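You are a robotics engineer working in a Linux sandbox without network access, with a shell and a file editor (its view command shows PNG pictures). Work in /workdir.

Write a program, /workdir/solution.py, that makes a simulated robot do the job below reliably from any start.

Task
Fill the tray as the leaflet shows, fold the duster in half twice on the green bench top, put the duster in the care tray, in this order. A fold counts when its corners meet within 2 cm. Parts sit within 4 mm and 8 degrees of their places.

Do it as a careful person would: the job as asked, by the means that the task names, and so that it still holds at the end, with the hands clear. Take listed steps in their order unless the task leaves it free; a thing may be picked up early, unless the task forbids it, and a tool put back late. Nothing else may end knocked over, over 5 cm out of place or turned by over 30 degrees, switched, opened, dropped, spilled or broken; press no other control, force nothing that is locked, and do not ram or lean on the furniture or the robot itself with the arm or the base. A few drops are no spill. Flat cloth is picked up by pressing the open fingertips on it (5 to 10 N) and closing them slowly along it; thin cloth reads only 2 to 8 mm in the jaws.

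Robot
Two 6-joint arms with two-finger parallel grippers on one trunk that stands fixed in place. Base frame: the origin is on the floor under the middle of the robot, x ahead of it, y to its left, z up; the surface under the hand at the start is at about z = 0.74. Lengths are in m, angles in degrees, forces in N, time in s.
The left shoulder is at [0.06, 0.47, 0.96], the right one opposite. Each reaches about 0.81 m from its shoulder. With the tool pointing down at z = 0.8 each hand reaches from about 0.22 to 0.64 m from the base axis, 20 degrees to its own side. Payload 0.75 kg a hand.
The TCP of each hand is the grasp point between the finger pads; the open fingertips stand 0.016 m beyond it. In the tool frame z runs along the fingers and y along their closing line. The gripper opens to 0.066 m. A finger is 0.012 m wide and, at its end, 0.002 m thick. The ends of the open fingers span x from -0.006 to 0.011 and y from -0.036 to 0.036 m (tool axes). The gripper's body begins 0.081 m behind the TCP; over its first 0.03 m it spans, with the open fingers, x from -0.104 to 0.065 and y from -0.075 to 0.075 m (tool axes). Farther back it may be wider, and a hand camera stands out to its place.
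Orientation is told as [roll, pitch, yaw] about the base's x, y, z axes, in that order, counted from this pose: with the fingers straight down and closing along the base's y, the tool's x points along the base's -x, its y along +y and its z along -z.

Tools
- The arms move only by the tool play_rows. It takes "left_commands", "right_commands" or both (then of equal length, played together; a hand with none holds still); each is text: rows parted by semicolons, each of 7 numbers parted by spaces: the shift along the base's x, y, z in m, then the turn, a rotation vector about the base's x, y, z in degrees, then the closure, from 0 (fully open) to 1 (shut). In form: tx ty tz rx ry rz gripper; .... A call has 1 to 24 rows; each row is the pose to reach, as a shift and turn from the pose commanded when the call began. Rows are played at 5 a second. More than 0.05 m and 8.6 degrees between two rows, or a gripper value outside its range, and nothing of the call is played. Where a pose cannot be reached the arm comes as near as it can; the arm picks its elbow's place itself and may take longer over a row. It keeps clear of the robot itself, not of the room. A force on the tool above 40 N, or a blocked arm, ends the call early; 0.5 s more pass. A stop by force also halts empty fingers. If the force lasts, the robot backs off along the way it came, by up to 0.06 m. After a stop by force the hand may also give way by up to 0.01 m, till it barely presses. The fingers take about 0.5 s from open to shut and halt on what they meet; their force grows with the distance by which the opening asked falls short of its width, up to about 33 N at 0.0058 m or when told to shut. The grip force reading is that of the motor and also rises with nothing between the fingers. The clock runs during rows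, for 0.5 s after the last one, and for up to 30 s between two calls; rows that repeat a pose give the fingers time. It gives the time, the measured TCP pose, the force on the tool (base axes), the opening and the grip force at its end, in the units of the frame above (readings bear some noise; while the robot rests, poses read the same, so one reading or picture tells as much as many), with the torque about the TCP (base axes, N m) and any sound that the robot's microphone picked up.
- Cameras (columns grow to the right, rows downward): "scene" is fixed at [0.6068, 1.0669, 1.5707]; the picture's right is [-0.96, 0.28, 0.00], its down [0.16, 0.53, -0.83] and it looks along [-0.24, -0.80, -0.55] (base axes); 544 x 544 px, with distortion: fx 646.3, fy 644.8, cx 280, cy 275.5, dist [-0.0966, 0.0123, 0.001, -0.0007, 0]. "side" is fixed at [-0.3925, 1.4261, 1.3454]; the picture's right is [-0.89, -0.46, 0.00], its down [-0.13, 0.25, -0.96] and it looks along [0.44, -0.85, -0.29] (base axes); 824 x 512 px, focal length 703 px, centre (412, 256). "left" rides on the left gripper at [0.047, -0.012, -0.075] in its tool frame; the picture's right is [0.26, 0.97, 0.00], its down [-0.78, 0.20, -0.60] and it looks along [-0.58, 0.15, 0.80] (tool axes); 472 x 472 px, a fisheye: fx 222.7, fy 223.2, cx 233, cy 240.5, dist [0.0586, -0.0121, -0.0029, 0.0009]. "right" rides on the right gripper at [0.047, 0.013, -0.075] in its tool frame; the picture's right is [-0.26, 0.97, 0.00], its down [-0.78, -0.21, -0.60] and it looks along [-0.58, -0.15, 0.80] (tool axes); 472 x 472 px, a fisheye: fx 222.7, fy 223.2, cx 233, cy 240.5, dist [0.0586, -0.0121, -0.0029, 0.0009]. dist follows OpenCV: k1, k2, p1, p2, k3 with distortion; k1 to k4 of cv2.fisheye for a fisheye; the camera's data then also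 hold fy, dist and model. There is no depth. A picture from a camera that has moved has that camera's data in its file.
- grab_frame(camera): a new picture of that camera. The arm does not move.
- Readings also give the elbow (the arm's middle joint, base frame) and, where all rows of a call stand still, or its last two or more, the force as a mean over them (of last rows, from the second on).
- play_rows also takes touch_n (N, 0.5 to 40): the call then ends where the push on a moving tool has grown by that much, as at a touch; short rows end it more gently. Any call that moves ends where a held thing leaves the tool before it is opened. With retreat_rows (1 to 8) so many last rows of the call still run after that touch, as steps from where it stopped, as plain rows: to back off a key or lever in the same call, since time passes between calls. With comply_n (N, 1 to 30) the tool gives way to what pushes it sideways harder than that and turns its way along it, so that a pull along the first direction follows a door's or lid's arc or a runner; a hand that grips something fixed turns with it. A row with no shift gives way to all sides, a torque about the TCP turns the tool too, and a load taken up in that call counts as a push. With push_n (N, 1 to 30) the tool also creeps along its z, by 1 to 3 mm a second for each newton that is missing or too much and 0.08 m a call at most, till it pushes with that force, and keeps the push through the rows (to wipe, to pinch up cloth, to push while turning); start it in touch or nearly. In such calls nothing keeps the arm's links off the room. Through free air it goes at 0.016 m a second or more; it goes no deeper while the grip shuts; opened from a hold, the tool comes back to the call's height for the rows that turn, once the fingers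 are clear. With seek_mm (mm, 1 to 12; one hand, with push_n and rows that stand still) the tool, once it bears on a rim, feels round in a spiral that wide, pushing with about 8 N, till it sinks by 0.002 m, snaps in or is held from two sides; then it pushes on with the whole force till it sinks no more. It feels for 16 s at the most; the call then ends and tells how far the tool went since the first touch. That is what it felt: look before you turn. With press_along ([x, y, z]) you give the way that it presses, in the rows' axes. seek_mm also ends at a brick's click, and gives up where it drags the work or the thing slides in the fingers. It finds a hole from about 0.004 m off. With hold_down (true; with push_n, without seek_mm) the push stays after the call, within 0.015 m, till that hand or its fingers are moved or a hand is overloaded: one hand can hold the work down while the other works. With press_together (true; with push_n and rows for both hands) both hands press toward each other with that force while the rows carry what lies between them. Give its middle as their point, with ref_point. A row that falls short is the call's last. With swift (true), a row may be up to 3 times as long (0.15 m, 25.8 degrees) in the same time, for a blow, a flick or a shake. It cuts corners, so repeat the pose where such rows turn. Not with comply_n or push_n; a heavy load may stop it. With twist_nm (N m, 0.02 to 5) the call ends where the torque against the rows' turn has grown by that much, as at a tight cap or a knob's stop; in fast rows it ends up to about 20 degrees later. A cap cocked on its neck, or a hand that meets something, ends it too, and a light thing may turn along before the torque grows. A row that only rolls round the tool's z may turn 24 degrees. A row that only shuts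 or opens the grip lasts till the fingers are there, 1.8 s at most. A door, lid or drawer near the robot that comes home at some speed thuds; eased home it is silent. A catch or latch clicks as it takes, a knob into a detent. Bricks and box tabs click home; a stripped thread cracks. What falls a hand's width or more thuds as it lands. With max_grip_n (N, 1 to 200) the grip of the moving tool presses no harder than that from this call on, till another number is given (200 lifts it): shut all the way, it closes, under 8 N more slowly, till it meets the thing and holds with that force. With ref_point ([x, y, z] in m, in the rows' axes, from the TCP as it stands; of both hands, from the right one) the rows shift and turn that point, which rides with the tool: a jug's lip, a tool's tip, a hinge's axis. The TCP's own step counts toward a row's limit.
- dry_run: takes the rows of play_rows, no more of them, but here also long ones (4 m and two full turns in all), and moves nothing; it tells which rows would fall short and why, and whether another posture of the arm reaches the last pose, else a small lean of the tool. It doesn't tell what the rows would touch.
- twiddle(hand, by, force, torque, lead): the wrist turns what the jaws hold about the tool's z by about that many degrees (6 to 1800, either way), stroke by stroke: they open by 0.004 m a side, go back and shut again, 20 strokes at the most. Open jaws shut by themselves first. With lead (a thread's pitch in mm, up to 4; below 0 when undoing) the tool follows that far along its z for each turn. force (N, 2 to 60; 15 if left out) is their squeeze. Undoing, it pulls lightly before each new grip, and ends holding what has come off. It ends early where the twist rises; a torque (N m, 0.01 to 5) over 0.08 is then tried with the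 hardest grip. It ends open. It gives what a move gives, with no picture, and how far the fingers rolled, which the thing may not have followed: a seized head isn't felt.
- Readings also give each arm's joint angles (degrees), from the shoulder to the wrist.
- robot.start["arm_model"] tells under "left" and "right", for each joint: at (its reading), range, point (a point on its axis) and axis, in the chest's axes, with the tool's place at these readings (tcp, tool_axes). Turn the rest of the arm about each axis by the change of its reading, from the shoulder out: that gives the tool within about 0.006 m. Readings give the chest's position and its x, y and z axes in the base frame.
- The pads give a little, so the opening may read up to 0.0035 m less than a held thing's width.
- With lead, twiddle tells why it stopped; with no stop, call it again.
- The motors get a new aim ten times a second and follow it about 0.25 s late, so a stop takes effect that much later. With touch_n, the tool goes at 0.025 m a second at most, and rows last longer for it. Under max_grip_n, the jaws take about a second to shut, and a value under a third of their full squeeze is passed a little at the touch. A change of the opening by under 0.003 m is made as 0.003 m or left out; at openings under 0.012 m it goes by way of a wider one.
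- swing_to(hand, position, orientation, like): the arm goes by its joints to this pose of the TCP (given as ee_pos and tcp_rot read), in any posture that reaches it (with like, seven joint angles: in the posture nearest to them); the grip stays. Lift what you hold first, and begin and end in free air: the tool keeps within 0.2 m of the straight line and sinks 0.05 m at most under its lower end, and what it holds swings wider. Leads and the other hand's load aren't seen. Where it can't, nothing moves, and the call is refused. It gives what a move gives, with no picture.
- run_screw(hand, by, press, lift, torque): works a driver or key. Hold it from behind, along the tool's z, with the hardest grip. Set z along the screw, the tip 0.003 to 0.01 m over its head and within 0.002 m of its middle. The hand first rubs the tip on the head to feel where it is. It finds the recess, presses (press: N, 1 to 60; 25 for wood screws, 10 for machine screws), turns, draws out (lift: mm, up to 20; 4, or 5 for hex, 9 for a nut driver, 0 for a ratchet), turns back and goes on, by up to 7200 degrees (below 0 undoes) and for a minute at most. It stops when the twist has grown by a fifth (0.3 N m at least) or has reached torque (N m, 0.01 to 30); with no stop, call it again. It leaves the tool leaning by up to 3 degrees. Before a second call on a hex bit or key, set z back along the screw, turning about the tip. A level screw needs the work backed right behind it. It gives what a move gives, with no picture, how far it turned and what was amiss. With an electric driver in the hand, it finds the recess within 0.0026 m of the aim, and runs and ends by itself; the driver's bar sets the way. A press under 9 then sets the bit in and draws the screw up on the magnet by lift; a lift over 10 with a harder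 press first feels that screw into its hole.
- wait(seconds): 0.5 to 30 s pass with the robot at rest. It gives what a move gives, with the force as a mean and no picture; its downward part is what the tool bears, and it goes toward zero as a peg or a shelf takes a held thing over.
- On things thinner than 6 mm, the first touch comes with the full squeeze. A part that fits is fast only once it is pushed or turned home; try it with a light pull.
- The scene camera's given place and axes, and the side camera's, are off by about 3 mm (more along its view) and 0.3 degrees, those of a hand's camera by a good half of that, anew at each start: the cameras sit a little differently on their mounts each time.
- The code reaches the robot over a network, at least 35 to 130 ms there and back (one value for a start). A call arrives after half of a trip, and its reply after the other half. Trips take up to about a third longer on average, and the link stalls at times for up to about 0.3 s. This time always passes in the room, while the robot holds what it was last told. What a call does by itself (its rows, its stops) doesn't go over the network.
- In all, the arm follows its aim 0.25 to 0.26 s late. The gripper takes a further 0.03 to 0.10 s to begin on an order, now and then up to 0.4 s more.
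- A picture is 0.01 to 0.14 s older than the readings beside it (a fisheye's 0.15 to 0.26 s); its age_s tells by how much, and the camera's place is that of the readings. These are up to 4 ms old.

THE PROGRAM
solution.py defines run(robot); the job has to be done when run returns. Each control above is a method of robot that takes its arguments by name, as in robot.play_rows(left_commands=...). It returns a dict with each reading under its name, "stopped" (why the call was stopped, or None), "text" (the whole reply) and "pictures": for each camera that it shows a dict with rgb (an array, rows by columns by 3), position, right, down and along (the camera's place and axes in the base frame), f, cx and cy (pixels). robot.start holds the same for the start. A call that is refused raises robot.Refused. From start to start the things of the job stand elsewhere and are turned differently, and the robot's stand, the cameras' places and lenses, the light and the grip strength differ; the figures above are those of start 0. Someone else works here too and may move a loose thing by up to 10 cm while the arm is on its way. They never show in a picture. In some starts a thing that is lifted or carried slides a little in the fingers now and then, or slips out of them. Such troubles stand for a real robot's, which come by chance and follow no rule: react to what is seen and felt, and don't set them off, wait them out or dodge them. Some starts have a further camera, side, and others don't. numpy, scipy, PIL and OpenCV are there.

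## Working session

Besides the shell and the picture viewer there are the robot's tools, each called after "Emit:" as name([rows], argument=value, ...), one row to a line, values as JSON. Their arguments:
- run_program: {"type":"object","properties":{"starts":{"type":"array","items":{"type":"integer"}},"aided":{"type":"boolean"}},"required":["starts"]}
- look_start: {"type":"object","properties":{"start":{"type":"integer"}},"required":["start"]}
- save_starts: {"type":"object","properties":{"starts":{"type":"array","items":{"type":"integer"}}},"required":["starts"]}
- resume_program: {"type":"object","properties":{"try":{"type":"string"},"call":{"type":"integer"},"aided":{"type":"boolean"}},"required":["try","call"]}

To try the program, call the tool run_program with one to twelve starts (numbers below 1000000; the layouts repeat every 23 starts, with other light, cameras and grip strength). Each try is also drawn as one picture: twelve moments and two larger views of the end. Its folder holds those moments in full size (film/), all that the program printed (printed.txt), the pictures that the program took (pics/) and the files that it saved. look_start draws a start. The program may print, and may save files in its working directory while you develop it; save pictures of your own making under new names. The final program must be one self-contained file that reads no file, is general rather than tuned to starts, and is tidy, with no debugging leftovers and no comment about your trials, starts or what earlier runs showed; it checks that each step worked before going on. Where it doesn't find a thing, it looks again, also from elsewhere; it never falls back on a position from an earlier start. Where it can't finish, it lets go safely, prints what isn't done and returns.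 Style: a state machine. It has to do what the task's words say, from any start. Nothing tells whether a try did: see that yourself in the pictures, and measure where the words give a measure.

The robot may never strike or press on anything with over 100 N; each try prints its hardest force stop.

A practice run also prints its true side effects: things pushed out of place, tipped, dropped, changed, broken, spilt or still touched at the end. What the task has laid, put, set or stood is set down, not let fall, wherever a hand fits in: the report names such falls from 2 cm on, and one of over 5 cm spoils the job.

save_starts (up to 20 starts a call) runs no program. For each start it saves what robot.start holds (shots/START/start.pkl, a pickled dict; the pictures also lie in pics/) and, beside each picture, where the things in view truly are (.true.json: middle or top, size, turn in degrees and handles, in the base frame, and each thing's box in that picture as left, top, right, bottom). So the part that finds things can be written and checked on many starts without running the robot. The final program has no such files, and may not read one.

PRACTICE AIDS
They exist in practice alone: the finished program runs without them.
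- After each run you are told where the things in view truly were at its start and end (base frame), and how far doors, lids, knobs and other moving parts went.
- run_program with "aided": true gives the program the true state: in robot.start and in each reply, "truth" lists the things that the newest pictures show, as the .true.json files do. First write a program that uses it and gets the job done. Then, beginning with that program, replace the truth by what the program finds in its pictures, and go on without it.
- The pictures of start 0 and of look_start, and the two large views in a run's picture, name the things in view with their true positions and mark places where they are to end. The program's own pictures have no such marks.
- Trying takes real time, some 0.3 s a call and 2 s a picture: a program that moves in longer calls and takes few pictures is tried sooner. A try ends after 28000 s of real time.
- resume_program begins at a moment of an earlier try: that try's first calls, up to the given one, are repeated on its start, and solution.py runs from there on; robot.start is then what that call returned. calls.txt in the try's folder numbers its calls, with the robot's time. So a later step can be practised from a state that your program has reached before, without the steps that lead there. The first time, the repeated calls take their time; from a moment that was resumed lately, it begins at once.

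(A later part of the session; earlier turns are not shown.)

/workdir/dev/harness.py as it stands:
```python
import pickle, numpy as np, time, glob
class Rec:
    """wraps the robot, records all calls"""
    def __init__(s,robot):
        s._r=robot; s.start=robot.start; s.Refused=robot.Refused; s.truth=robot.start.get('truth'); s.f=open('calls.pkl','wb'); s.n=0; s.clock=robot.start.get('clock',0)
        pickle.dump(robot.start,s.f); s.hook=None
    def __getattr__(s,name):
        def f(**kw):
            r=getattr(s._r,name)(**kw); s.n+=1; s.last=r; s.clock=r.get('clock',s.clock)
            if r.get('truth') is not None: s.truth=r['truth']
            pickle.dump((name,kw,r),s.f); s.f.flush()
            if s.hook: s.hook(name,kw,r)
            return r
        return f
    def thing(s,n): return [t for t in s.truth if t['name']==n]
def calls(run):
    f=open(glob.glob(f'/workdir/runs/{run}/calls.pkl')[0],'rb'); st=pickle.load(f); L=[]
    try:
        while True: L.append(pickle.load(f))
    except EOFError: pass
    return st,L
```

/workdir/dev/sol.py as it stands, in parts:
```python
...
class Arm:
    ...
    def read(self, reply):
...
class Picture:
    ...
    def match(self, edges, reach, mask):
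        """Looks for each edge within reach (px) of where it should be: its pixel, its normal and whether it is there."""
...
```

```bash
cd /workdir; tail -25 runs/094_start107/log.txt | cut -c1-260; cat runs/094_start107/printed.txt | tail -12 | cut -c1-250; grep -h "SETBACK" runs/094_start*/log.txt | cut -d' ' -f4- | cut -c1-150 | sort | uniq -c | sort -rn
```

```text
1369 2449 PEEL
1371 2455    press [297.  65.]-135/0
1374 2461    come_down [-0.239   0.0161  0.477  -0.0384 -0.1474 -0.1495]
1384 2475    stroke 1.5
1386 2476   TRUE pinched ('(286 79 741) (297 67 776) (291 91 745) (269 56 751)', 0.24, 0.776)
1386 2476    pinch left 1.4 [295.  68. 757.] GAPS 10:39 20:14 21:40 30:30 31:39 32:42
1390 2488 SPREAD
1393 2492   TRUE look ('(364 96 741) (389 210 754) (382 -23 746) (350 -78 750)', 0.38, 0.788)
1393 2492    look area 0.39 stray 21 fit 164 sides [154. 251.   6. 298.] diag [298. 253.] front 227 quad [252. -94. 447. -42. 439. 125. 362. 223.] GAPS 32:64
1393 2492    choose_pair most 320 back
1393 2492 HANG
1394 2495    press [382. 180.]20/0 [298. -21.]-218/0
1396 2500    come_down [ 0.939   0.8973 -0.4111 -0.064   0.0707  0.1058]
1398 2506    come_down [ 0.0688 -0.2812  0.3587  0.0422 -0.0979  0.0424]
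1405 2521    stroke 2.0 7.6
1407 2522   TRUE pinched ('(362 107 741) (386 191 742) (379 -28 750) (353 -81 750)', 0.37, 0.779)
1407 2522    pinch left 2.0 [379. 185. 757.] right 2.0 [296. -25. 752.] GAPS 10:87 32:59
1409 2528      stop stopped in row 4 (left hand): the force on the tool changed by as much as was asked; the commanded pose now li
1410 2529      stop stopped in row 3 (left hand): the force on the tool changed by as much as was asked; the commanded pose now li
1411 2530      stop stopped in row 3 (right hand): the force on the tool changed by as much as was asked; the commanded pose now l
1412 2532      stop stopped in row 3 (left hand): the force on the tool changed by as much as was asked; the commanded pose now li
1413 2533      stop stopped in row 3 (left hand): the force on the tool changed by as much as was asked; the commanded pose now li
1414 2533   TRUE hanging ('(415 23 820) (426 121 1022) (357 -37 970) (366 -177 943)', 0.19, 1.059)
1414 2533    stretch span 232 of 320 pull -2.0 widths 2.0 2.0 GAPS 
1427 2559 END [0, 1, 2, 3, 4] 43.696355036
hang: the duster slipped out of the fingers
hang: left hand out of reach, approached as far as the arm can: row 5 (row 5: the arm would meet the robot
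hang: the fingers missed the duster
drag: the fingers missed the duster
Not done: the duster is not folded twice; the duster is not in the tray.
     16 the fingers missed the duster
      7 the filler stick did not go into its pocket
      5 the cork block was not found
      3 the oil bottle was not found
      2 left hand out of reach, approached as far as the arm can: row 5 (row 5: the arm would meet the robot's body; short by 0.003 m and 0.0 degrees)
      1 the wax tin did not go into its pocket
      1 the oil bottle no longer stands in its pocket
      1 the duster slipped out of the fingers
      1 stopped in row 19 (right hand): the held thing left the tool; the commanded pose is now the measured one
      1 stopped in row 10 (right hand): the held thing left the tool; the commanded pose is now the measured one
      1 right hand out of reach, approached as far as the arm can: row 9 (row 9: the arm would meet the robot's body; short by 0.003 m and 0.0 degrees)
      1 left hand out of reach, approached as far as the arm can: row 9 (row 9: the arm would meet the robot's body; short by 0.003 m and 0.0 degrees)
      1 left hand out of reach, approached as far as the arm can: row 5 (row 5: the arm would meet the robot's body; short by 0.013 m and 0.0 degrees)
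      1 left hand out of reach, approached as far as the arm can: row 5 (row 5: the arm would meet the robot's body; short by 0.012 m and 0.0 degrees)
      1 left hand out of reach, approached as far as the arm can: row 1 (row 1: the arm can't take that pose from this posture; short by 0.023 m and 2.0 degre
```

```bash
cd /workdir; cat src/s2_body.py
```

```text
# ---------------------------------------------------------------- pictures

def sample(image, pixels):
    if not pixels.size:
        return np.zeros(pixels.shape[:-1] + image.shape[2:], image.dtype)
    flat = np.asarray(pixels, np.float32).reshape(len(pixels), -1, 2)
    return cv2.remap(image, flat, None, cv2.INTER_LINEAR).reshape(pixels.shape[:-1] + image.shape[2:])


class Fit:
    """A thing's pose as a picture shows it. root and rest are the picture's evidence: |root @ step - rest| is least."""

    def __init__(self, shape, frame, root, rest, found, share):
        self.shape, self.frame, self.root, self.rest, self.found, self.share = shape, frame, root, rest, found, share
        self.rate = 0.0

    @property
    def pos(self):
        return self.frame[:3, 3]

    def good(self, share=0.55, found=20):
        return self.share >= share and self.found >= found


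class Picture:
    """A fisheye picture of a hand camera. Its frame has x to the right, y down and z along the view."""

    def __init__(self, shot, arm):
        self.rgb = shot["rgb"].astype(np.float32)
        self.focal = np.array([shot["f"], shot["fy"]])
        self.middle = np.array([shot["cx"], shot["cy"]])
        self.bend = np.array(shot["dist"], float)
        axes = Rotation.from_matrix(np.array([shot["right"], shot["down"], shot["along"]]).T).as_matrix()
        self.mount = shifted(inverse(arm.reading) @ pose(shot["position"], axes), arm.camera_shift)
        self.arm, self.reading, self.joints, self.width = arm, arm.reading, arm.joints, arm.width
        self.place(arm.pose)
        self.tones = self.colour_tones()
        self.maps = {}
        self.open = np.zeros(self.rgb.shape[:2], np.uint8)
        cv2.circle(self.open, tuple(self.middle.astype(int)), int(1.15 * self.focal[0]), 1, -1)
        self.open[int(0.88 * len(self.open)):] = self.open[:3] = self.open[:, :3] = self.open[:, -3:] = 0
        self.whole = self.open.copy()
        fingers = Fingers(self.width)
        for points in fingers.both(fingers.WEDGE) + fingers.both(fingers.KNUCKLE):
            self.hide(apply(self.hand, points))
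        self.clear = self.open.copy()

    def colour_tones(self):
        logs = np.log(cv2.GaussianBlur(self.rgb, (0, 0), 0.8) + 8)
        tones = np.dstack([logs[..., 0] - logs[..., 1], logs[..., 2] - logs[..., 1], logs[..., 1]])
        few = tones[::4, ::4].reshape(-1, 3)
        green = few[(few[:, 0] < -0.1) & (few[:, 1] < 0.03) & (few[:, 1] > -0.35) & (few[:, 2] > 4.2)]
        if len(green) > 1500 or (self.arm.bench_tone is None and len(green)):
            self.arm.bench_tone = np.r_[np.median(green[:, :2], axis=0), np.percentile(green[:, 2], 70)].astype(np.float32)
        return tones if self.arm.bench_tone is None else tones - self.arm.bench_tone

    def like(self, colour):
        if colour not in self.maps:
            self.maps[colour] = likeness(self.tones, colour)
        return self.maps[colour]

    def place(self, hand):
        """Takes the picture as made with the TCP at this pose."""
        self.hand = hand
        self.frame = hand @ self.mount
        self.pos = self.frame[:3, 3]

    def stretch(self, angle):
        return np.polyval(np.r_[self.bend[::-1], 1.0], angle * angle)

    def pixels(self, points):
        q = (np.asarray(points) - self.pos) @ self.frame[:3, :3]
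        side = np.hypot(q[..., 0], q[..., 1]) + 1e-12
        angle = np.minimum(np.arctan2(side, q[..., 2]), 1.6)
        return q[..., :2] * (angle * self.stretch(angle) / side)[..., None] * self.focal + self.middle

    def rays(self, pixels):
        m = (np.asarray(pixels, float) - self.middle) / self.focal
        angle = radius = np.linalg.norm(m, axis=-1) + 1e-12
        for _ in range(5):
            angle = radius / self.stretch(angle)
        q = np.concatenate([m * (np.sin(angle) / radius)[..., None], np.cos(angle)[..., None]], axis=-1)
        return q @ self.frame[:3, :3].T

    def ground(self, pixels, height=0.0):
        """Where these pixels' rays are so high above the bench."""
        rays = self.rays(pixels)
        return self.pos + rays * ((BENCH_Z + height - self.pos[2]) / np.minimum(rays[..., 2], -0.05))[..., None]

    def hide(self, points):
        """Leaves out of account what the convex hull of these points covers."""
        way = unit(points - self.pos)
        view = unit(way.mean(axis=0))
        side = unit(np.cross(view, self.frame[:3, 0] + [0, 0, 0.1]))
        flat = way @ np.array([side, np.cross(view, side)]).T / np.maximum(way @ view, 0.05)[:, None]
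        hull = points[cv2.convexHull(flat.astype(np.float32), returnPoints=False)[:, 0]]
        outline = hull[:, None] + (np.roll(hull, -1, axis=0) - hull)[:, None] * np.linspace(0, 1, 8)[:, None]
        outline = [self.pixels(outline.reshape(-1, 3)).round().astype(np.int32)]
        cv2.fillPoly(self.open, outline, 0)
        cv2.polylines(self.open, outline, True, 0, 5)

    def sees(self, points):
        return sample(self.open, self.pixels(np.atleast_2d(points))) > 0

    def match(self, edges, reach, mask):
        """Looks for each edge within reach (px) of where it should be: its pixel, its normal and whether it is there."""
        pixels = self.pixels(edges.points)
        tangent = unit(self.pixels(edges.points + 1e-4 * edges.tangents) - pixels)
        normal = tangent[:, ::-1] * [1, -1]
        normal *= np.sign(((self.pixels(edges.points + 1e-4 * edges.across) - pixels) * normal).sum(1))[:, None]
        steps = np.arange(-reach - 3.5, reach + 3.6, 0.5)
        line = pixels[:, None] + steps[:, None] * normal[:, None]
        profile = sum(sample(self.rgb, line + side * tangent[:, None]) for side in (-1, 0, 1)) / 3
        change = np.linalg.norm(profile[:, 7:-3] - profile[:, 3:-7], axis=2)
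        tones, clear, steps = sample(self.tones, line), sample(mask, line) > 0, steps[5:-5]
        before, after = tones[:, :-10], tones[:, 10:]
        known = (edges.after != ANY)[:, None]
        fitting = likeness(before, edges.before[:, None]) * np.where(
            known, likeness(after, edges.after[:, None]), 1 - 0.8 * likeness(after, edges.before[:, None]))
        peak = (change >= np.roll(change, 1, axis=1)) & (change >= np.roll(change, -1, axis=1))
        score = np.minimum(change, 20 + 0.2 * change) * (0.15 + fitting) * peak * clear[:, 5:-5] * np.exp(-0.5 * (steps / reach) ** 2)
        best = score[:, 2:-2].argmax(axis=1) + 2
        rows, near = np.arange(len(best))[:, None], best[:, None] + np.arange(-2, 3)
        weight = change[rows, near] - change[rows, near].min(axis=1, keepdims=True) + 1e-6
        shift = (weight * steps[near]).sum(axis=1) / weight.sum(axis=1)
        return pixels + shift[:, None] * normal, normal, score[rows[:, 0], best] > 3.5

    def fit(self, shape, guess, spread, reaches=(4, 3, 2), mask=None):
        """Lays the shape's edges on the picture's. spread: how far off the guess may be, in its own axes."""
        mask = self.open if mask is None else mask
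        frame, spread = guess, np.array(spread, float)
        prior = np.kron(np.eye(2), guess[:3, :3].T) / spread[:, None]
        for reach in reaches:
            edges = shape.edges(apply(inverse(frame), self.pos))
            edges = edges.only(sample(mask, self.pixels(apply(frame, edges.points))) > 0)
            if len(edges.points) < 10:
                break
            targets, normals, there = self.match(edges.moved(frame), reach, mask)
            if there.sum() < 8:
                break
            own, targets, normals = edges.points[there], targets[there], normals[there]
            for _ in range(3):
                points = apply(frame, own)
                moved = self.pixels(points + 1e-5 * np.vstack([np.zeros(3), np.eye(3)])[:, None])
                miss = ((targets - moved[0]) * normals).sum(axis=1)
                slope = ((moved[1:] - moved[0]) * normals).sum(axis=2).T / 1e-5
                slope = np.hstack([slope, np.radians(np.cross(points - frame[:3, 3], slope))])
                weight = 1 / np.sqrt(1 + (3 * miss / reach) ** 2) / (0.12 * np.sqrt(len(miss)))
                step = np.linalg.lstsq(np.vstack([slope * weight[:, None], prior]),
                                       np.r_[miss * weight, prior @ offset(frame, guess)], rcond=None)[0]
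                frame, miss = nudged(frame, step), miss - slope @ step
        else:
            basis, root = np.linalg.qr(slope * weight[:, None])
            found = int((np.abs(miss) < 1.0).sum())
            return Fit(shape, frame, root, basis.T @ (miss * weight), found, found / len(there))
        return Fit(shape, guess, np.zeros((6, 6)), np.zeros(6), 0, 0.0)

    def camera_shift(self):
        """How far the camera sits off its stated place, as the open fingers show it; None if they don't."""
        fit = self.fit(Fingers(self.width), self.hand, [0.003] * 3 + [0.01] * 3, (10, 6, 3, 2), self.whole)
        return self.arm.camera_shift - apply(inverse(self.hand), fit.pos) if fit.good(0.75) else None

    def rate(self, shape, frame, shifts, margin, ground="bench"):
        """How well the colours on both sides of its edges suit the shape at each of these shifts."""
        edges = shape.edges(apply(inverse(frame), self.pos)).moved(frame)
        edges = edges.only(slice(None, None, len(edges.points) // 60 + 1))
        across = unit(np.cross(edges.tangents, edges.points - self.pos))
        across *= margin * np.sign((across * edges.across).sum(axis=1))[:, None]
        first, second = (self.pixels(edges.points + side * across + shifts[:, None]) for side in (-1, 1))
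        before, after = sample(self.tones, first), sample(self.tones, second)
        beyond = np.maximum(likeness(after, COLOUR[ground]) * (shape is not BENCH), 0.5 - 0.5 * likeness(after, edges.before))
        suits = likeness(before, edges.before) * np.where(edges.after == ANY, beyond, likeness(after, edges.after))
        clear = (sample(self.open, first) > 0) & (sample(self.open, second) > 0)
        return (suits * clear).sum(axis=1) / (0.75 * clear.sum(axis=1) + 0.25 * len(across))

    def fit_part(self, part, guess, slack, ground="bench"):
        fit = self.fit(part, guess, slack)
        fit.rate = self.rate(part, fit.frame, np.zeros((1, 3)), max(0.0015, 2 * dist(fit.pos, self.pos) / self.focal[0]), ground)[0]
        return fit

    def search(self, part, stances, where, slack, ground="bench"):
        """All parts of a kind that the picture shows, best first.

        stances: the poses to try, at x = y = 0; where: tells for points on the bench whether to look there."""
        rows, columns = np.nonzero(((self.like(part.key_colour) > 0.4) & (self.open > 0))[::2, ::2])
        candidates = []
        for stance in stances:
            key = apply(stance, UP * part.key_height)
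            seeds = self.ground(np.c_[columns, rows] * 2, key[2] - BENCH_Z)[:, :2] - key[:2]
            seeds = seeds[where(seeds)]
            tiles = np.floor(seeds / 0.05)
            for tile in np.unique(tiles, axis=0):
                some = seeds[(tiles == tile).all(axis=1)]
                low, high = some.min(axis=0) - 0.008, some.max(axis=0) + 0.008
                frame = shifted(stance, np.r_[(low + high) / 2, 0])
                margin = max(0.002, 2 * dist(frame[:3, 3], self.pos) / self.focal[0])
                grid = np.stack(np.meshgrid(*(np.arange(-h, h, margin) for h in (high - low) / 2), [0.0]), axis=-1).reshape(-1, 3)
                rates = self.rate(part, frame, grid, margin, ground)
                candidates.append((rates.max(), shifted(frame, grid[rates.argmax()])))
        fits = []
        for rate, frame in sorted(candidates, key=lambda c: -c[0])[:8]:
            middle = apply(frame, UP * part.height / 2)
            if rate > 0.7 * part.least and all(dist(middle, apply(f.frame, UP * part.height / 2)) > 1.8 * part.radius for f in fits):
                fit = self.fit_part(part, frame, slack, ground)
                if fit.good(0.45) and fit.rate > part.least:
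                    fits.append(fit)
        return sorted(fits, key=lambda f: -f.rate * f.share)

    def scan(self, shape, frames, reach, step):
        """The best rated pose of a large shape, among these frames shifted by up to reach in x and y."""
        grid = np.stack(np.meshgrid(*(np.arange(-r, r + 1e-6, step) for r in reach), [0.0]), axis=-1).reshape(-1, 3)
        rates = np.array([self.rate(shape, frame, grid, step) for frame in frames])
        which, where = np.unravel_index(rates.argmax(), rates.shape)
        return shifted(frames[which], grid[where])

    def fit_tray(self, guess):
        """The tray, if it is at the guess or was only pushed a little."""
        fit = self.fit(TRAY, guess, [0.005, 0.005, 0.0015, 0.5, 0.5, 2], (8, 5, 3, 2))
        if not fit.good(0.75, 35):
            rough = self.scan(TRAY, [nudged(guess, np.r_[np.zeros(5), yaw]) for yaw in (-3, 0, 3)], (0.024, 0.024), 0.003)
            fit = self.fit(TRAY, rough, [0.005, 0.005, 0.003, 1, 1, 2], (8, 5, 3, 2))
        return fit if fit.good(0.7, 35) else None

    def find_tray(self):
        rows, columns = np.nonzero(((self.like(COLOUR["wood"]) > 0.5) & (self.open > 0))[::4, ::4])
        spots = self.ground(np.c_[columns, rows] * 4, 0.01)
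        spots = spots[(spots[:, 0] > 0.25) & (spots[:, 0] < 0.62) & (np.abs(spots[:, 1] - self.pos[1]) < 0.4)]
        if len(spots) < 60:
            return None
        frames = [pose(at(np.median(spots, axis=0)), turn(UP * yaw)) for yaw in range(-24, 25, 6)]
        rough = self.scan(TRAY, frames, (0.14, 0.14), 0.014)
        rough = self.scan(TRAY, [nudged(rough, np.r_[np.zeros(5), yaw]) for yaw in (-4, -2, 0, 2, 4)], (0.018, 0.018), 0.006)
        fit = self.fit(TRAY, rough, [0.01, 0.01, 0.01, 4, 4, 3], (10, 8, 6, 4, 3, 2))
        return fit if fit.good(0.6, 50) else None

    def find_bench_edge(self):
        """The x of the bench's front edge, abreast of the camera; None if it doesn't show."""
        frames = [pose(at((0.25, self.pos[1])), turn(UP * yaw)) for yaw in range(-12, 13, 2)]
        fit = self.fit(BENCH, self.scan(BENCH, frames, (0.12, 0), 0.005), [0.01, 1e-4, 1e-4, 0.01, 0.01, 3], (6, 4, 2))
        return fit.pos[0] if fit.good(0.6, 30) else None


# ---------------------------------------------------------------- calibration

class Mark:
    """A thing at rest on the bench."""

    def __init__(self, shape, frame):
        self.shape = shape
        self.frame = pose(at(frame[:3, 3]), turn(UP * heading(frame[:3, 0])))
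        self.first = self.frame
        self.quality = 0.0

    @property
    def pos(self):
        return self.frame[:3, 3]


class Atlas:
    """Fits the arms' models and the things' places together, so that all pictures of resting things agree."""

    JITTER = np.array([0.0007] * 3 + [0.15] * 3)     # what the arms' models leave unexplained
    GATE = 30

    def __init__(self, arms):
        self.arms = arms
        self.terms = len(Arm.SPREAD)
        self.marks, self.views = [], []
        self.doubt = np.diag(np.tile(Arm.SPREAD, 2) ** 2)

    def hand(self, view):
        correction, slope = view["arm"].correction(view["joints"])
        return correction @ view["reading"], slope

    def evidence(self, view, sightings):
        """For each sighting: its misses, and their slopes by all unknowns and by the hand's pose."""
        hand, by_terms = self.hand(view)
        camera = hand @ view["mount"]
        first = self.terms * self.arms.index(view["arm"])
        for mark, seen, root, rest in sightings:
            seen, root = camera @ seen, root @ np.kron(np.eye(2), camera[:3, :3].T)
            by_hand = -root.copy()
            by_hand[:, 3:] -= root[:, :3] @ np.radians(np.cross(np.eye(3), seen[:3, 3] - hand[:3, 3])).T
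            slope = np.zeros((6, len(self.doubt)))
            slope[:, first:first + self.terms] = by_hand @ by_terms
            place = 2 * self.terms + 3 * self.marks.index(mark)
            slope[:, place:place + 3] = root[:, [0, 1, 5]]
            yield root @ offset(seen, mark.frame) - rest, slope, by_hand * self.JITTER

    def solve(self, rounds):
        for _ in range(rounds):
            loose = [[0.1, 0.1, 0.01 if isinstance(mark.shape, Round) else 10] for mark in self.marks]
            spread = np.concatenate([Arm.SPREAD] * 2 + loose)
            state = np.concatenate([arm.errors for arm in self.arms] + [offset(m.first, m.frame)[[0, 1, 5]] for m in self.marks])
            normal, pull = np.diag(1 / spread ** 2), -state / spread ** 2
            for view in self.views:
                if view["sightings"]:
                    miss, slope, jitter = (np.concatenate(c) for c in zip(*self.evidence(view, view["sightings"])))
                    weight = np.linalg.inv(np.diag(np.repeat(view["distrust"], 6)) + jitter @ jitter.T)
                    normal, pull = normal + slope.T @ weight @ slope, pull - slope.T @ weight @ miss
                    view["last"] = miss, slope, weight
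            self.doubt = np.linalg.inv(normal)
            step = self.doubt @ pull
            for view in self.views:
                if view["sightings"]:
                    miss, slope, weight = view["last"]
                    left = (weight @ (miss + slope @ step)).reshape(-1, 6) * np.array(view["distrust"])[:, None]
                    view["distrust"] = list(1 + (left ** 2).sum(axis=1) / 6)
            for i, arm in enumerate(self.arms):
                arm.errors = arm.errors + step[i * self.terms:(i + 1) * self.terms]
            for mark, (x, y, yaw) in zip(self.marks, step[2 * self.terms:].reshape(-1, 3)):
                mark.frame = nudged(mark.frame, np.array([x, y, 0, 0, 0, yaw]))

    def surprise(self, view, sighting):
        miss, slope, jitter = next(self.evidence(view, [sighting]))
        return miss @ np.linalg.solve(np.eye(6) + jitter @ jitter.T + slope @ self.doubt @ slope.T, miss)

    def add(self, picture, fits, known):
        """Takes in a picture's fits and gives the mark of each: one of the known ones, or a new one.

        The picture and the fits are moved to where the models now put them."""
        view = dict(arm=picture.arm, joints=picture.joints, reading=picture.reading, mount=picture.mount, sightings=[], distrust=[])
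        self.views.append(view)
        to_camera, axes = inverse(picture.frame), np.kron(np.eye(2), picture.frame[:3, :3])
        marks = {}
        for batch in ([f for f in fits if f.shape is not STICK], [f for f in fits if f.shape is STICK]):
            for fit in batch:
                seen = (to_camera @ fit.frame, fit.root @ axes, fit.rest)
                rated = [(self.surprise(view, (m, *seen)), m) for m in known if m.shape is fit.shape and m not in marks.values()]
                surprise, mark = min(rated, key=lambda r: r[0], default=(np.inf, None))
                if surprise > self.GATE:
                    mark = Mark(fit.shape, self.hand(view)[0] @ picture.mount @ seen[0])
                    self.marks.append(mark)
                    self.doubt = np.pad(self.doubt, (0, 3))
                mark.quality, marks[fit] = max(mark.quality, fit.rate * fit.share), mark
                view["sightings"].append((mark, *seen))
                view["distrust"].append(1.0)
            if batch:
                self.solve(3 if len(self.views) < 12 else 1)
        picture.place(self.hand(view)[0])
        for fit in fits:
            fit.frame = picture.frame @ to_camera @ fit.frame
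        return [marks[fit] for fit in fits]


# ---------------------------------------------------------------- motion

class Body:
    """Moves both arms. All poses are true ones, as far as the arms' models know them."""

    def __init__(self, robot):
        self.robot, self.clock = robot, 0.0
        self.left, self.right = Arm("left", robot.start), Arm("right", robot.start)
        self.arms = (self.left, self.right)

    def call(self, control, **arguments):
        try:
            reply = getattr(self.robot, control)(**arguments)
        except self.robot.Refused as refusal:
            raise Setback(f"{control} was refused: {refusal}")
        if "left_ee_pos" in reply:
            self.clock = reply["clock"]
            for arm in self.arms:
                arm.read(reply)
        return reply

    def picture(self, arm):
        return Picture(self.call("grab_frame", camera=arm.side)["pictures"][arm.side], arm)

    def play(self, paths, step=0.048, swing=8.3, rest=0, **options):
        """Takes each arm through its (read pose, opening) pairs, all in step; tells why they ended early, if they did."""
        legs = {arm: [(arm.reading, arm.aim_width)] + [(arm.eased(frame), width) for frame, width in path] for arm, path in paths.items()}
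        rows = {arm: [] for arm in paths}
        for i in range(len(next(iter(paths.values())))):
            steps = {arm: offset(legs[arm][i][0], legs[arm][i + 1][0]) for arm in paths}
            count = int(max(max(dist(s[:3], 0) / step, dist(s[3:], 0) / swing) for s in steps.values())) + 1
            for arm in paths:
                (frame, width), last_width = legs[arm][i], legs[arm][i + 1][1]
                rows[arm] += [(nudged(frame, share * steps[arm]), width + share * (last_width - width)) for share in np.arange(1, count + 1) / count]
        return self.send({arm: steps + steps[-1:] * rest for arm, steps in rows.items()}, options)

    def send(self, rows, options):
        origin = {arm: arm.reading for arm in rows}
        for first in range(0, len(next(iter(rows.values()))), 24):
            commands = {}
            for arm, steps in rows.items():
                steps = steps[first:first + 24]
                numbers = [np.r_[offset(origin[arm], frame), np.clip(1 - width / FULL_OPEN, 0, 1)] for frame, width in steps]
                commands[arm.side + "_commands"] = ";".join(" ".join(f"{x:.5f}" for x in row) for row in numbers)
                origin[arm], arm.aim_width = steps[-1]
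            reply = self.call("play_rows", **commands, **options)
            short = [f"{key}: {why}" for key, why in reply.items() if "out of reach" in key]
            if reply["stopped"] or short:
                return reply["stopped"] or short[0]
        return None

    def move(self, paths, step=0.04, swing=8.0, **options):
        """Takes each arm through its waypoints. A waypoint is a pose, or a pose and an opening."""
        legs = {arm: [] for arm in paths}
        for arm, waypoints in paths.items():
            joints, width = arm.joints, arm.aim_width
            for waypoint in waypoints:
                target, width = waypoint if isinstance(waypoint, tuple) else (waypoint, width)
                frame, joints = arm.as_read(target, joints)
                legs[arm].append((frame, width))
        return self.play(legs, step, swing, **options)

    def go(self, paths, **options):
        """A move that has to come to its end."""
        stop = self.move(paths, **options)
        if stop:
            raise Setback(stop)

    def shift(self, steps, **options):
        """Plays steps as they are, counted from the present command."""
        return self.play({arm: [(nudged(arm.reading, np.r_[step, 0, 0, 0][:6]), arm.aim_width) for step in rows]
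                          for arm, rows in steps.items()}, **options)

    def grip(self, widths, rest=1, **options):
        return self.play({arm: [(arm.reading, width)] * (1 + rest) for arm, width in widths.items()}, **options)

    def travel(self, arm, target, width=FULL_OPEN, level=0.145):
        """Takes an empty hand up, across and down."""
        self.go({arm: [raised(arm.pose, level), (raised(target, level), width), target]}, rest=1)

    def park(self, arm):
        """Takes a hand out of the other one's way."""
        side = np.sign(arm.shoulder[1])
        place = tool(at((0.33, 0.47 * side), 0.24))
        if dist(arm.pos, place[:3, 3]) > 0.05:
            self.travel(arm, place)

    def unwind(self, arm):
        """Lifts an empty hand, and brings an arm whose wrist has turned over or is at its end back into its usual posture."""
        self.move({arm: [raised(arm.pose, 0.17), (raised(arm.pose, 0.17), FULL_OPEN)]}, step=0.025, rest=1)
        if arm.joints[4] < 5 or abs(arm.joints[3]) > 110 or not arm.bends_to(raised(arm.pose, 0.17)):
            for _ in range(3):
                self.shift({arm: [raised(arm.pose, 0.17)[:3, 3] - arm.pos]})
            outward = arm.azimuth(arm.pos)
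            spot = at(arm.shoulder + 0.4 * along(outward), 0.25)
            self.call("swing_to", hand=arm.side, position=spot.tolist(), orientation=[0, 0, outward], like=arm.posture)

    def other(self, arm):
        return self.left if arm is self.right else self.right

    def can_reach(self, arm, target):
        step = offset(arm.reading, arm.as_read(target, arm.joints)[0])
        row = " ".join(f"{x:.5f}" for x in np.r_[step, 1 - arm.aim_width / FULL_OPEN])
        return "every row is in reach" in self.call("dry_run", **{arm.side + "_commands": row})

    def come_down(self, arm, target, within=0.0008, tries=6):
        """Comes to the target from above, and again till it is hit.

        Friction leaves the same rest each time if every joint comes from the same side."""
        out = along(arm.azimuth(arm.pos))
        aside = np.r_[0.006 * out + 0.006 * np.cross(UP, out), -2.5 * out + 3 * UP]
        for attempt in range(tries):
            miss = offset(arm.pose, target)
            if attempt and dist(miss[:2], 0) < within + 0.0001 * attempt and abs(miss[2]) < 0.0025:
                break
            miss = offset(arm.reading, arm.as_read(target, arm.joints)[0]) * (0.8 if attempt > 1 else 1)
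            course = [(0.6, 0.024), (1, 0.036), (1, 0.036), (0.6, 0.03), (0.25, 0.024), (0, 0.018), (0, 0.012), (0, 0.008), (0, 0.004), (0, 0)]
            first = max(1, int(np.ceil(max(dist(miss[:3], 0) / 0.02, dist(miss[3:], 0) / 4))))
            rows = [np.r_[0, 0, rise, 0, 0, 0] + aside * share + miss for share, rise in course]
            stop = self.shift({arm: [rows[0] * (i + 1) / first for i in range(first)] + rows[1:]})
            if stop:
                raise Setback(stop)
```

```bash
cd /workdir; tail -16 runs/094_start107/calls.txt | cut -c1-200; cat > dev/t67.py <<'EOF'
import sys,numpy as np
from harness import calls
np.set_printoptions(precision=0,suppress=True,linewidth=200)
st,L=calls(sys.argv[1]); a,b=int(sys.argv[2]),int(sys.argv[3])
for i,(n,k,r) in enumerate(L):
    if a<=i+1<=b:
        t=[t for t in r.get('truth') or [] if t['name']=='duster']
        print(i+1,n,'%.0f'%r.get('clock',0),*[np.array(r[h+'_ee_pos'])*1e3 for h in('left','right') if h+'_ee_pos' in r],*['%.1f'%(r[h+'_gripper_width']*1e3) for h in('left','right') if h+'_ee_pos' in r],(r.get('stopped') or '')[:60],t and (np.array(t[0]['own_corners'])*1e3).ravel())
EOF
cd dev; python t67.py 094_start107 1405 1430; ls ../runs/094_start107/film; cat ../src/s1_core.py
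```

```text
1412 2531.9 s play_rows
1413 2533.3 s play_rows
1414 2533.3 s grab_frame
1415 2538.8 s play_rows
1416 2540.6 s play_rows
1417 2541.7 s play_rows
1418 2542.9 s play_rows
1419 2544.1 s play_rows
1420 2546.3 s play_rows
1421 2547.7 s play_rows
1422 2549.0 s play_rows
1423 2550.4 s play_rows
1424 2551.6 s play_rows
1425 2552.8 s play_rows
1426 2555.8 s play_rows
1427 2559.4 s play_rows
1405 play_rows 2521 [389. 176. 758.] [298. -19. 758.] 2.0 7.6  [362. 105. 741. 392. 195. 741. 379. -28. 751. 351. -79. 750.]
1406 play_rows 2522 [385. 180. 773.] [294. -24. 768.] 2.0 2.0  [362. 107. 741. 386. 191. 742. 379. -28. 750. 353. -81. 750.]
1407 grab_frame 0  [362. 107. 741. 386. 191. 742. 379. -28. 750. 353. -81. 750.]
1408 play_rows 2526 [ 434.  105. 1089.] [ 429. -104. 1083.] 2.0 2.0  [ 427.   22.  848.  443.  111. 1058.  401.  -64.  971.  386. -170.  969.]
1409 play_rows 2528 [ 432.  111. 1085.] [ 424. -112. 1088.] 2.0 2.0 stopped in row 4 (left hand): the force on the tool changed  [ 428.   20.  847.  441.  118. 1053.  376.  -36.  998.  388. -174.  969.]
1410 play_rows 2529 [ 430.  114. 1077.] [ 419. -112. 1080.] 2.0 2.0 stopped in row 3 (left hand): the force on the tool changed  [ 429.   23.  841.  438.  120. 1046.  374.  -34.  991.  382. -178.  963.]
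1411 play_rows 2530 [ 427.  114. 1070.] [ 415. -114. 1074.] 2.0 2.0 stopped in row 3 (right hand): the force on the tool changed [ 421.   21.  835.  434.  120. 1039.  371.  -35.  984.  379. -180.  957.]
1412 play_rows 2532 [ 423.  115. 1060.] [ 409. -113. 1065.] 2.0 2.0 stopped in row 3 (left hand): the force on the tool changed  [ 417.   21.  826.  429.  122. 1028.  362.  -36.  976.  371. -178.  949.]
1413 play_rows 2533 [ 420.  115. 1054.] [ 404. -113. 1058.] 2.0 2.0 stopped in row 3 (left hand): the force on the tool changed  [ 416.   23.  820.  426.  121. 1023.  358.  -36.  969.  367. -180.  943.]
1414 grab_frame 0  [ 415.   23.  820.  426.  121. 1023.  357.  -37.  970.  366. -177.  943.]
1415 play_rows 2539 [326. 113. 823.] [ 322. -117.  822.] 2.0 2.0  [ 472.   55.  753.  331.  122.  791.  263.  -34.  752.  365. -185.  750.]
1416 play_rows 2541 [260. 111. 772.] [ 258. -116.  770.] 2.0 2.0  [ 453.   51.  753.  266.  119.  740.  237.  -39.  745.  362. -209.  749.]
1417 play_rows 2542 [259. 112. 764.] [ 257. -115.  764.] 2.0 2.0  [ 452.   51.  753.  266.  130.  741.  231.  -40.  744.  361. -209.  749.]
1418 play_rows 2543 [260. 111. 758.] [ 257. -115.  761.] 2.0 2.0  [ 452.   50.  753.  267.  130.  741.  230.  -40.  743.  361. -209.  749.]
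1419 play_rows 2544 [260. 111. 758.] [ 258. -114.  760.] 2.0 2.0  [ 452.   50.  753.  267.  130.  741.  230.  -40.  742.  361. -209.  750.]
1420 play_rows 2546 [259. 131. 758.] [ 250. -120.  758.] 49.7 50.5  [ 447.   48.  752.  266.  173.  740.  220.  -46.  641.  336. -207.  750.]
1421 play_rows 2548 [256. 142. 806.] [ 234. -125.  806.] 50.0 50.5  [ 357.   78.  753.  231.  129.  591.  248. -132.  556.  315. -193.  749.]
1422 play_rows 2549 [256. 142. 807.] [ 234. -125.  806.] 65.9 65.9  [ 142.  -51.  110.  277.   84.    1.  315.  -51.    7.  204. -236.    1.]
1423 play_rows 2550 [257. 141. 888.] [ 235. -122.  888.] 65.9 65.9  [ 141.  -52.  110.  277.   84.    1.  315.  -51.    7.  204. -236.    1.]
1424 play_rows 2552 [258. 140. 909.] [ 235. -122.  889.] 65.9 65.9  [ 141.  -52.  110.  277.   84.    1.  315.  -51.    7.  204. -236.    1.]
1425 play_rows 2553 [258. 139. 910.] [ 235. -122.  910.] 65.9 65.9  [ 141.  -52.  110.  277.   84.    1.  315.  -51.    7.  204. -236.    1.]
1426 play_rows 2556 [332. 463. 984.] [ 235. -121.  911.] 65.9 65.9  [ 141.  -52.  110.  277.   84.    1.  315.  -51.    7.  204. -236.    1.]
1427 play_rows 2559 [332. 463. 985.] [ 327. -467.  988.] 65.9 65.9  [ 141.  -52.  110.  277.   84.    1.  315.  -51.    7.  204. -236.    1.]
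00_0s.png
01_503s.png
02_813s.png
03_1200s.png
04_1545s.png
05_1853s.png
06_1970s.png
07_2126s.png
08_2274s.png
09_2436s.png
10_2476s.png
11_2559s.png
from copy import copy
from enum import Enum, auto

import cv2
import numpy as np
from scipy.spatial.transform import Rotation

BENCH_Z = 0.74
FULL_OPEN = 0.066
TIP = 0.016                       # the fingertips stand this far beyond the TCP
UP = np.array([0.0, 0.0, 1.0])
FINGERS_DOWN = np.diag([-1.0, 1.0, -1.0])


class Setback(Exception):
    """A step did not work; the state machine decides what comes next."""


# ---------------------------------------------------------------- geometry

def unit(v):
    v = np.asarray(v, float)
    return v / (np.linalg.norm(v, axis=-1, keepdims=True) + 1e-12)


def dist(a, b):
    return float(np.linalg.norm(np.subtract(a, b)))


def heading(v):
    return float(np.degrees(np.arctan2(v[1], v[0])))


def along(angle):
    return np.array([np.cos(np.radians(angle)), np.sin(np.radians(angle)), 0.0])


def wrap(angle, period=360):
    return (angle + period / 2) % period - period / 2


def at(xy, height=0.0):
    """The point so high above the bench."""
    return np.array([xy[0], xy[1], BENCH_Z + height])


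def turn(vector):
    return Rotation.from_rotvec(vector, degrees=True).as_matrix()


def turn_vector(rot):
    return Rotation.from_matrix(rot).as_rotvec(degrees=True)


def pose(pos, rot=np.eye(3)):
    frame = np.eye(4)
    frame[:3, :3], frame[:3, 3] = rot, pos
    return frame


def apply(frame, points):
    return np.asarray(points) @ frame[:3, :3].T + frame[:3, 3]


def inverse(frame):
    return pose(-frame[:3, :3].T @ frame[:3, 3], frame[:3, :3].T)


def shifted(frame, shift):
    return pose(frame[:3, 3] + shift, frame[:3, :3])


def raised(frame, height):
    """The frame, lifted if it is lower than so much above the bench."""
    return shifted(frame, UP * max(0.0, BENCH_Z + height - frame[2, 3]))


def tilt(frame):
    return float(np.degrees(np.arccos(np.clip(frame[2, 2], -1, 1))))


def from_line(points, start, end):
    """How far these points are from a stretch of line."""
    run = np.subtract(end, start)
    share = np.clip((points - start) @ run / (run @ run + 1e-12), 0, 1)
    return np.linalg.norm(points - start - share[..., None] * run, axis=-1)


def nudged(frame, step):
    """The frame shifted (m) and turned about its own origin (degrees)."""
    return pose(frame[:3, 3] + step[:3], turn(step[3:]) @ frame[:3, :3])


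def offset(start, end):
    """The step that nudges start into end."""
    return np.r_[end[:3, 3] - start[:3, 3], turn_vector(end[:3, :3] @ start[:3, :3].T)]


def tool(pos, yaw=0.0, lean=0.0, toward=None):
    """A TCP pose with the fingers down, their tips leaning toward a heading."""
    axis = along((yaw if toward is None else toward) - 90)
    return pose(pos, turn(lean * axis) @ turn(yaw * UP) @ FINGERS_DOWN)


# ---------------------------------------------------------------- the arms

class Arm:
    """Kinematics of one arm, with a model of how the true hand lies off its readings.

    The model's terms: six joint offsets, four sags under gravity, an offset of the tool and one of the shoulder."""

    JOINTS = [0, 1, 3, 4, 5, 6]
    LONGEST = 0.582               # from shoulder to wrist, with some bend left in the elbow
    SPREAD = np.array([1.3, 1.0, 1.0, 4.0, 2.0, 2.5] + [1.2] * 4
                      + [0.003] * 3 + [0.3, 0.3, 0.5] + [0.002] * 3 + [0.3] * 3)

    def __init__(self, side, start):
        model = start["arm_model"][side]
        chest = pose(start["chest position"], np.array(start["chest axes"]).T)
        self.side = side
        self.axis = unit(np.array(model["axis"])[self.JOINTS] @ chest[:3, :3].T)
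        self.point = apply(chest, np.array(model["point"])[self.JOINTS])
        self.zero = np.array(model["at"])[self.JOINTS]
        self.range = np.array(model["range"])[self.JOINTS]
        self.home = chest @ pose(model["tcp"], Rotation.from_matrix(np.array(model["tool_axes"]).T).as_matrix())
        self.shoulder = self.point[1]
        self.errors = np.zeros(len(self.SPREAD))
        self.camera_shift = np.zeros(3)
        self.bench_tone = None    # the bench's colour in this hand's camera
        self.aim_width = start[side + "_gripper_width"]
        self.posture = list(start[side + "_joint angles"])
        self.read(start)

    def read(self, reply):
        side = self.side
        rot = Rotation.from_euler("xyz", reply[side + "_tcp_rot"], degrees=True).as_matrix()
        self.reading = pose(reply[side + "_ee_pos"], rot @ FINGERS_DOWN)
        self.joints = np.array(reply[side + "_joint angles"])[self.JOINTS]
        self.width = reply[side + "_gripper_width"]
        self.force = np.array(reply[side + "_ft_force"])
        self.torque = np.array(reply[side + "_torque"])

    def chain(self, joints):
        """The TCP pose, and each joint's axis and a point on it."""
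        rot, shift, axes, points = np.eye(3), np.zeros(3), [], []
        for axis, point, step in zip(self.axis, self.point, turn(self.axis * (joints - self.zero)[:, None])):
            axes.append(rot @ axis)
            points.append(rot @ point + shift)
            shift = shift + rot @ (point - step @ point)
            rot = rot @ step
        return pose(shift, rot) @ self.home, np.array(axes), np.array(points)

    @staticmethod
    def jacobian(tcp, axes, points):
        return np.vstack([np.radians(np.cross(axes, tcp[:3, 3] - points)).T, axes.T])

    def correction(self, joints):
        """The transform from read to true poses in this posture, and its slope by the model's terms."""
        tcp, axes, points = self.chain(joints)
        e = self.errors
        lever = np.einsum("ij,ij->i", np.cross(tcp[:3, 3] - points[1:5], -UP), axes[1:5])
        true, axes, points = self.chain(joints + e[:6] + np.r_[0, e[6:10] * lever, 0])
        stand = pose(self.shoulder + e[16:19], turn(e[19:])) @ pose(-self.shoulder)
        true = stand @ true @ pose(e[10:13], turn(e[13:16]))
        by_joint = self.jacobian(true, axes, points)
        by_stand = np.eye(6)
        by_stand[:3, 3:] = np.radians(np.cross(np.eye(3), true[:3, 3] - self.shoulder)).T
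        slope = np.hstack([by_joint, by_joint[:, 1:5] * lever, np.kron(np.eye(2), true[:3, :3]), by_stand])
        return true @ inverse(tcp), slope

    @property
    def pose(self):
        return self.correction(self.joints)[0] @ self.reading

    @property
    def pos(self):
        return self.pose[:3, 3]

    def solve(self, target, joints):
        """Joint angles for a read pose, found from a nearby posture."""
        for _ in range(25):
            tcp, axes, points = self.chain(joints)
            weight = np.array([200.0] * 3 + [1.0] * 3)
            miss = offset(tcp, target) * weight
            if np.abs(miss).max() < 0.02:
                break
            slope = self.jacobian(tcp, axes, points) * weight[:, None]
            step = np.linalg.solve(slope.T @ slope + 1e-3 * np.eye(6), slope.T @ miss)
            joints = joints + step * min(1, 25 / np.abs(step).max())
        return joints

    def as_read(self, target, joints):
        """The reading at which the hand truly stands at target, and the joint angles there."""
        aim = target
        for _ in range(2):
            joints = self.solve(aim, joints)
            aim = inverse(self.correction(joints)[0]) @ target
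        return aim, joints

    def azimuth(self, pos):
        return heading(np.subtract(pos[:2], self.shoulder[:2]))

    def stretch(self, target):
        """How far the wrist is from the shoulder."""
        return dist(apply(target, [0, 0, -0.2]), self.shoulder)

    def reaches(self, target):
        return self.stretch(target) < self.LONGEST

    def eased(self, target):
        """The pose, leaning outward if need be: a nearly straight arm goes astray."""
        axis = unit(np.cross(target[:3, 2], target[:3, 3] - self.shoulder))
        poses = (nudged(target, np.r_[0, 0, 0, lean * axis]) for lean in np.arange(0, 40, 0.5))
        return next((frame for frame in poses if self.stretch(frame) < self.LONGEST + 0.007), target)

    def bends_to(self, target):
        """Whether the joints get to a pose near the present one, with some of their range to spare."""
        joints = self.as_read(target, self.joints)[1]
        return bool((np.abs(joints - self.range.mean(axis=1)) < np.ptp(self.range, axis=1) / 2 - 2).all())
```

View /workdir/runs/094_start107/film.png

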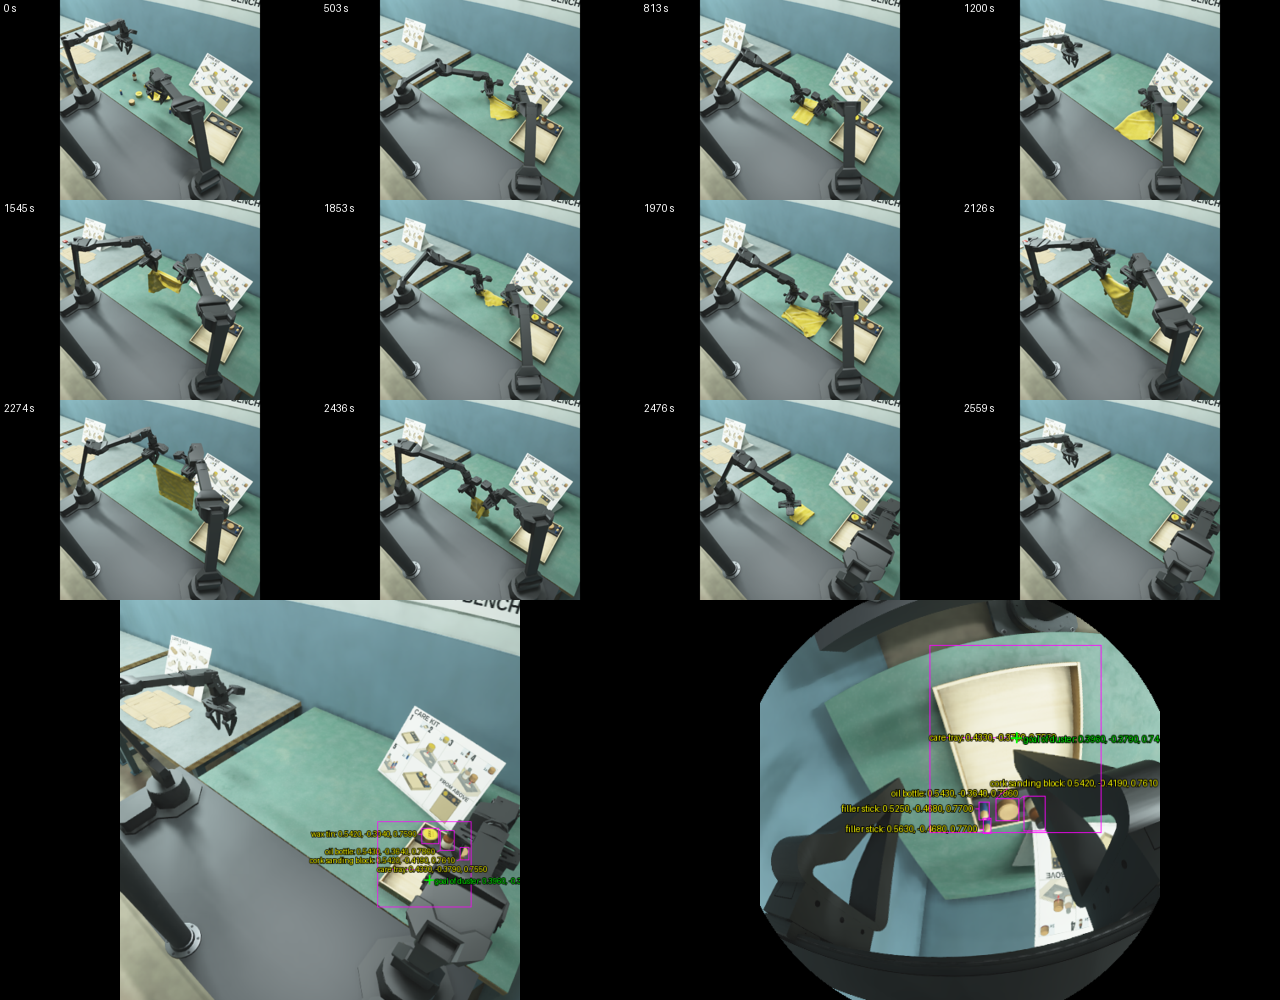

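```bash
cd /workdir; cat > dev/t68.py <<'EOF'
import sys,glob,re,numpy as np
n=0
for d in sorted(glob.glob('/workdir/runs/0[6-9]*')):
    try: L=open(d+'/log.txt').read().split('\n')
    except: continue
    last=''
    for i,l in enumerate(L):
        if 'choose_pair most' in l: last=l.split('choose_pair')[1]
        m=re.match(r'\d+ \d+ (DRAG|PEEL|SMOOTH|FOLD|SLIDE|RECOVER|UNPACK|STOW)$',l)
        if m: last=m[1]
        if 'TRUE look' in l:
            c=np.array(re.findall(r'\((-?\d+) (-?\d+) (-?\d+)\)',l),float); n+=1
            if len(c)==4 and c[:,2].min()<725: print(d[14:],l.split()[0],last,c[c[:,2]<735].tolist())
print(n)
EOF
python dev/t68.py | cut -c1-200 | tail -40
```

```text
068_start18 144  most 213 back [[213.0, -97.0, 710.0]]
068_start22 135  most 320 back [[221.0, 129.0, 723.0]]
068_start22 222  most 213 back [[208.0, -128.0, 713.0]]
079_start22 148  most 320 back [[216.0, -22.0, 683.0]]
084_start29 554  most 320 back [[214.0, 128.0, 717.0]]
084_start34 359  most 320 back [[191.0, 195.0, 717.0]]
084_start34 369 RECOVER [[191.0, 195.0, 717.0]]
084_start34 376 RECOVER [[191.0, 195.0, 717.0]]
084_start34 386 RECOVER [[191.0, 195.0, 717.0]]
084_start34 396 RECOVER [[191.0, 195.0, 717.0]]
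084_start34 406 RECOVER [[191.0, 195.0, 717.0]]
085_start36 194  most 268 back [[213.0, -129.0, 717.0]]
094_start107 679 RECOVER [[191.0, -58.0, 662.0]]
1493
```

```bash
cd /workdir; grep -v "come_down\|see_load" runs/094_start100/log.txt | cut -c1-200 | sed -n 30,110p; tail -5 runs/094_start100/log.txt | cut -c1-200; wc -l runs/094_start100/log.txt; cat runs/094_start100/printed.txt | cut -c1-200
```

```text
126 194    is_seated True
126 194 CHOOSE
128 197    choose cork block left [537.5373 399.0662] yaw -53 lean 15 False
128 197 PICK
138 210 RELAY
138 210    free_spot [310.  30. 740.] tilt 0
142 219      stop stopped in row 7 (left hand): the force on the tool changed by as much as was asked; the commanded pose now li
146 223 CHOOSE
148 227    choose cork block right [311.1252  31.1826] yaw 63 lean 0 True
148 227 PICK
160 246 INSERT
167 260      stop stopped in row 6 (right hand): the force on the tool changed by as much as was asked; the commanded pose now l
167 260    in pocket [-0.0729 -0.2813  2.4124]
170 264 CHECK
172 267    is_seated True
172 267 CHOOSE
174 269    choose filler stick left [308.6439 223.6049] yaw -45 lean 15 False
174 269 PICK
184 282 RELAY
184 282    free_spot [370. -10. 740.] tilt 0
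188 288      stop stopped in row 6 (left hand): the force on the tool changed by as much as was asked; the commanded pose now li
192 293 CHOOSE
194 297    choose filler stick right [372.3711 -14.75  ] yaw 56 lean 0 True
194 297 PICK
205 313 INSERT
206 318      stop stopped in row 19 (right hand): the held thing left the tool; the commanded pose is now the measured one
206 318 SETBACK stopped in row 19 (right hand): the held thing left the tool; the commanded pose is now the measured one
206 318 REGROUP
209 321 CHOOSE
209 321 SEARCH
214 327    find_fallen [ 458.1019 -459.8177  770.1452] heading 0 tilt 0
214 327 RETRIEVE
218 332 CHOOSE
218 332 SEARCH
221 336    find_fallen [ 458.6064 -460.4363  766.7151] heading 0 tilt 0
221 336 RETRIEVE
225 342 CHOOSE
225 342 SEARCH
230 349    find_fallen [ 458.728  -460.1002  769.7057] heading 0 tilt 0
230 349 RETRIEVE
234 354 CHOOSE
234 354 SEARCH
237 358    find_fallen [ 458.8926 -460.7672  765.8015] heading 0 tilt 0
237 358 RETRIEVE
241 364 CHOOSE
241 364 SEARCH
246 370    find_fallen [ 458.864  -460.0551  769.6191] heading 0 tilt 0
246 370 RETRIEVE
250 375 CHOOSE
250 375 SEARCH
253 379    find_fallen [ 459.4666 -460.6017  765.5158] heading 0 tilt 0
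253 379 RETRIEVE
257 384 CHOOSE
257 384 SEARCH
262 391    find_fallen [ 458.8538 -459.7137  769.9821] heading 0 tilt 0
262 391 RETRIEVE
266 396 CHOOSE
266 396 SEARCH
269 400    find_fallen [ 459.1671 -460.2048  766.9665] heading 0 tilt 0
269 400 RETRIEVE
273 405 CHOOSE
273 405 SEARCH
278 412    find_fallen [ 458.386  -459.6799  770.1816] heading 0 tilt 0
278 412 RETRIEVE
282 418 CHOOSE
282 418 SEARCH
285 422    find_fallen [ 459.5703 -460.7381  765.8639] heading 0 tilt 0
285 422 RETRIEVE
289 427 CHOOSE
289 427 SEARCH
294 434    find_fallen [ 458.3343 -459.6415  770.5054] heading 0 tilt 0
294 434 RETRIEVE
298 439 CHOOSE
298 439 SEARCH
301 443    find_fallen [ 459.4601 -460.385   765.9668] heading 0 tilt 0
301 443 RETRIEVE
305 449 CHOOSE
305 449 SEARCH
310 455    find_fallen [ 458.9017 -459.712   769.9187] heading 0 tilt 0
310 455 RETRIEVE
314 461 CHOOSE
1741 2491 RETRIEVE
1745 2497 CHOOSE
1745 2497 SEARCH
1750 2504    find_fallen [ 459.3765 -460.0915  769.6097] heading 0 tilt 0
1751 2507 END [0, 1, 2] 335.101174425
864 runs/094_start100/log.txt
insert: stopped in row 19 (right hand): the held thing left the tool; the commanded pose is now the measured
Not done: the filler stick is not in its pocket; the filler stick is not in its pocket; the duster is not folded twice; the duster is not in the tray.
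```

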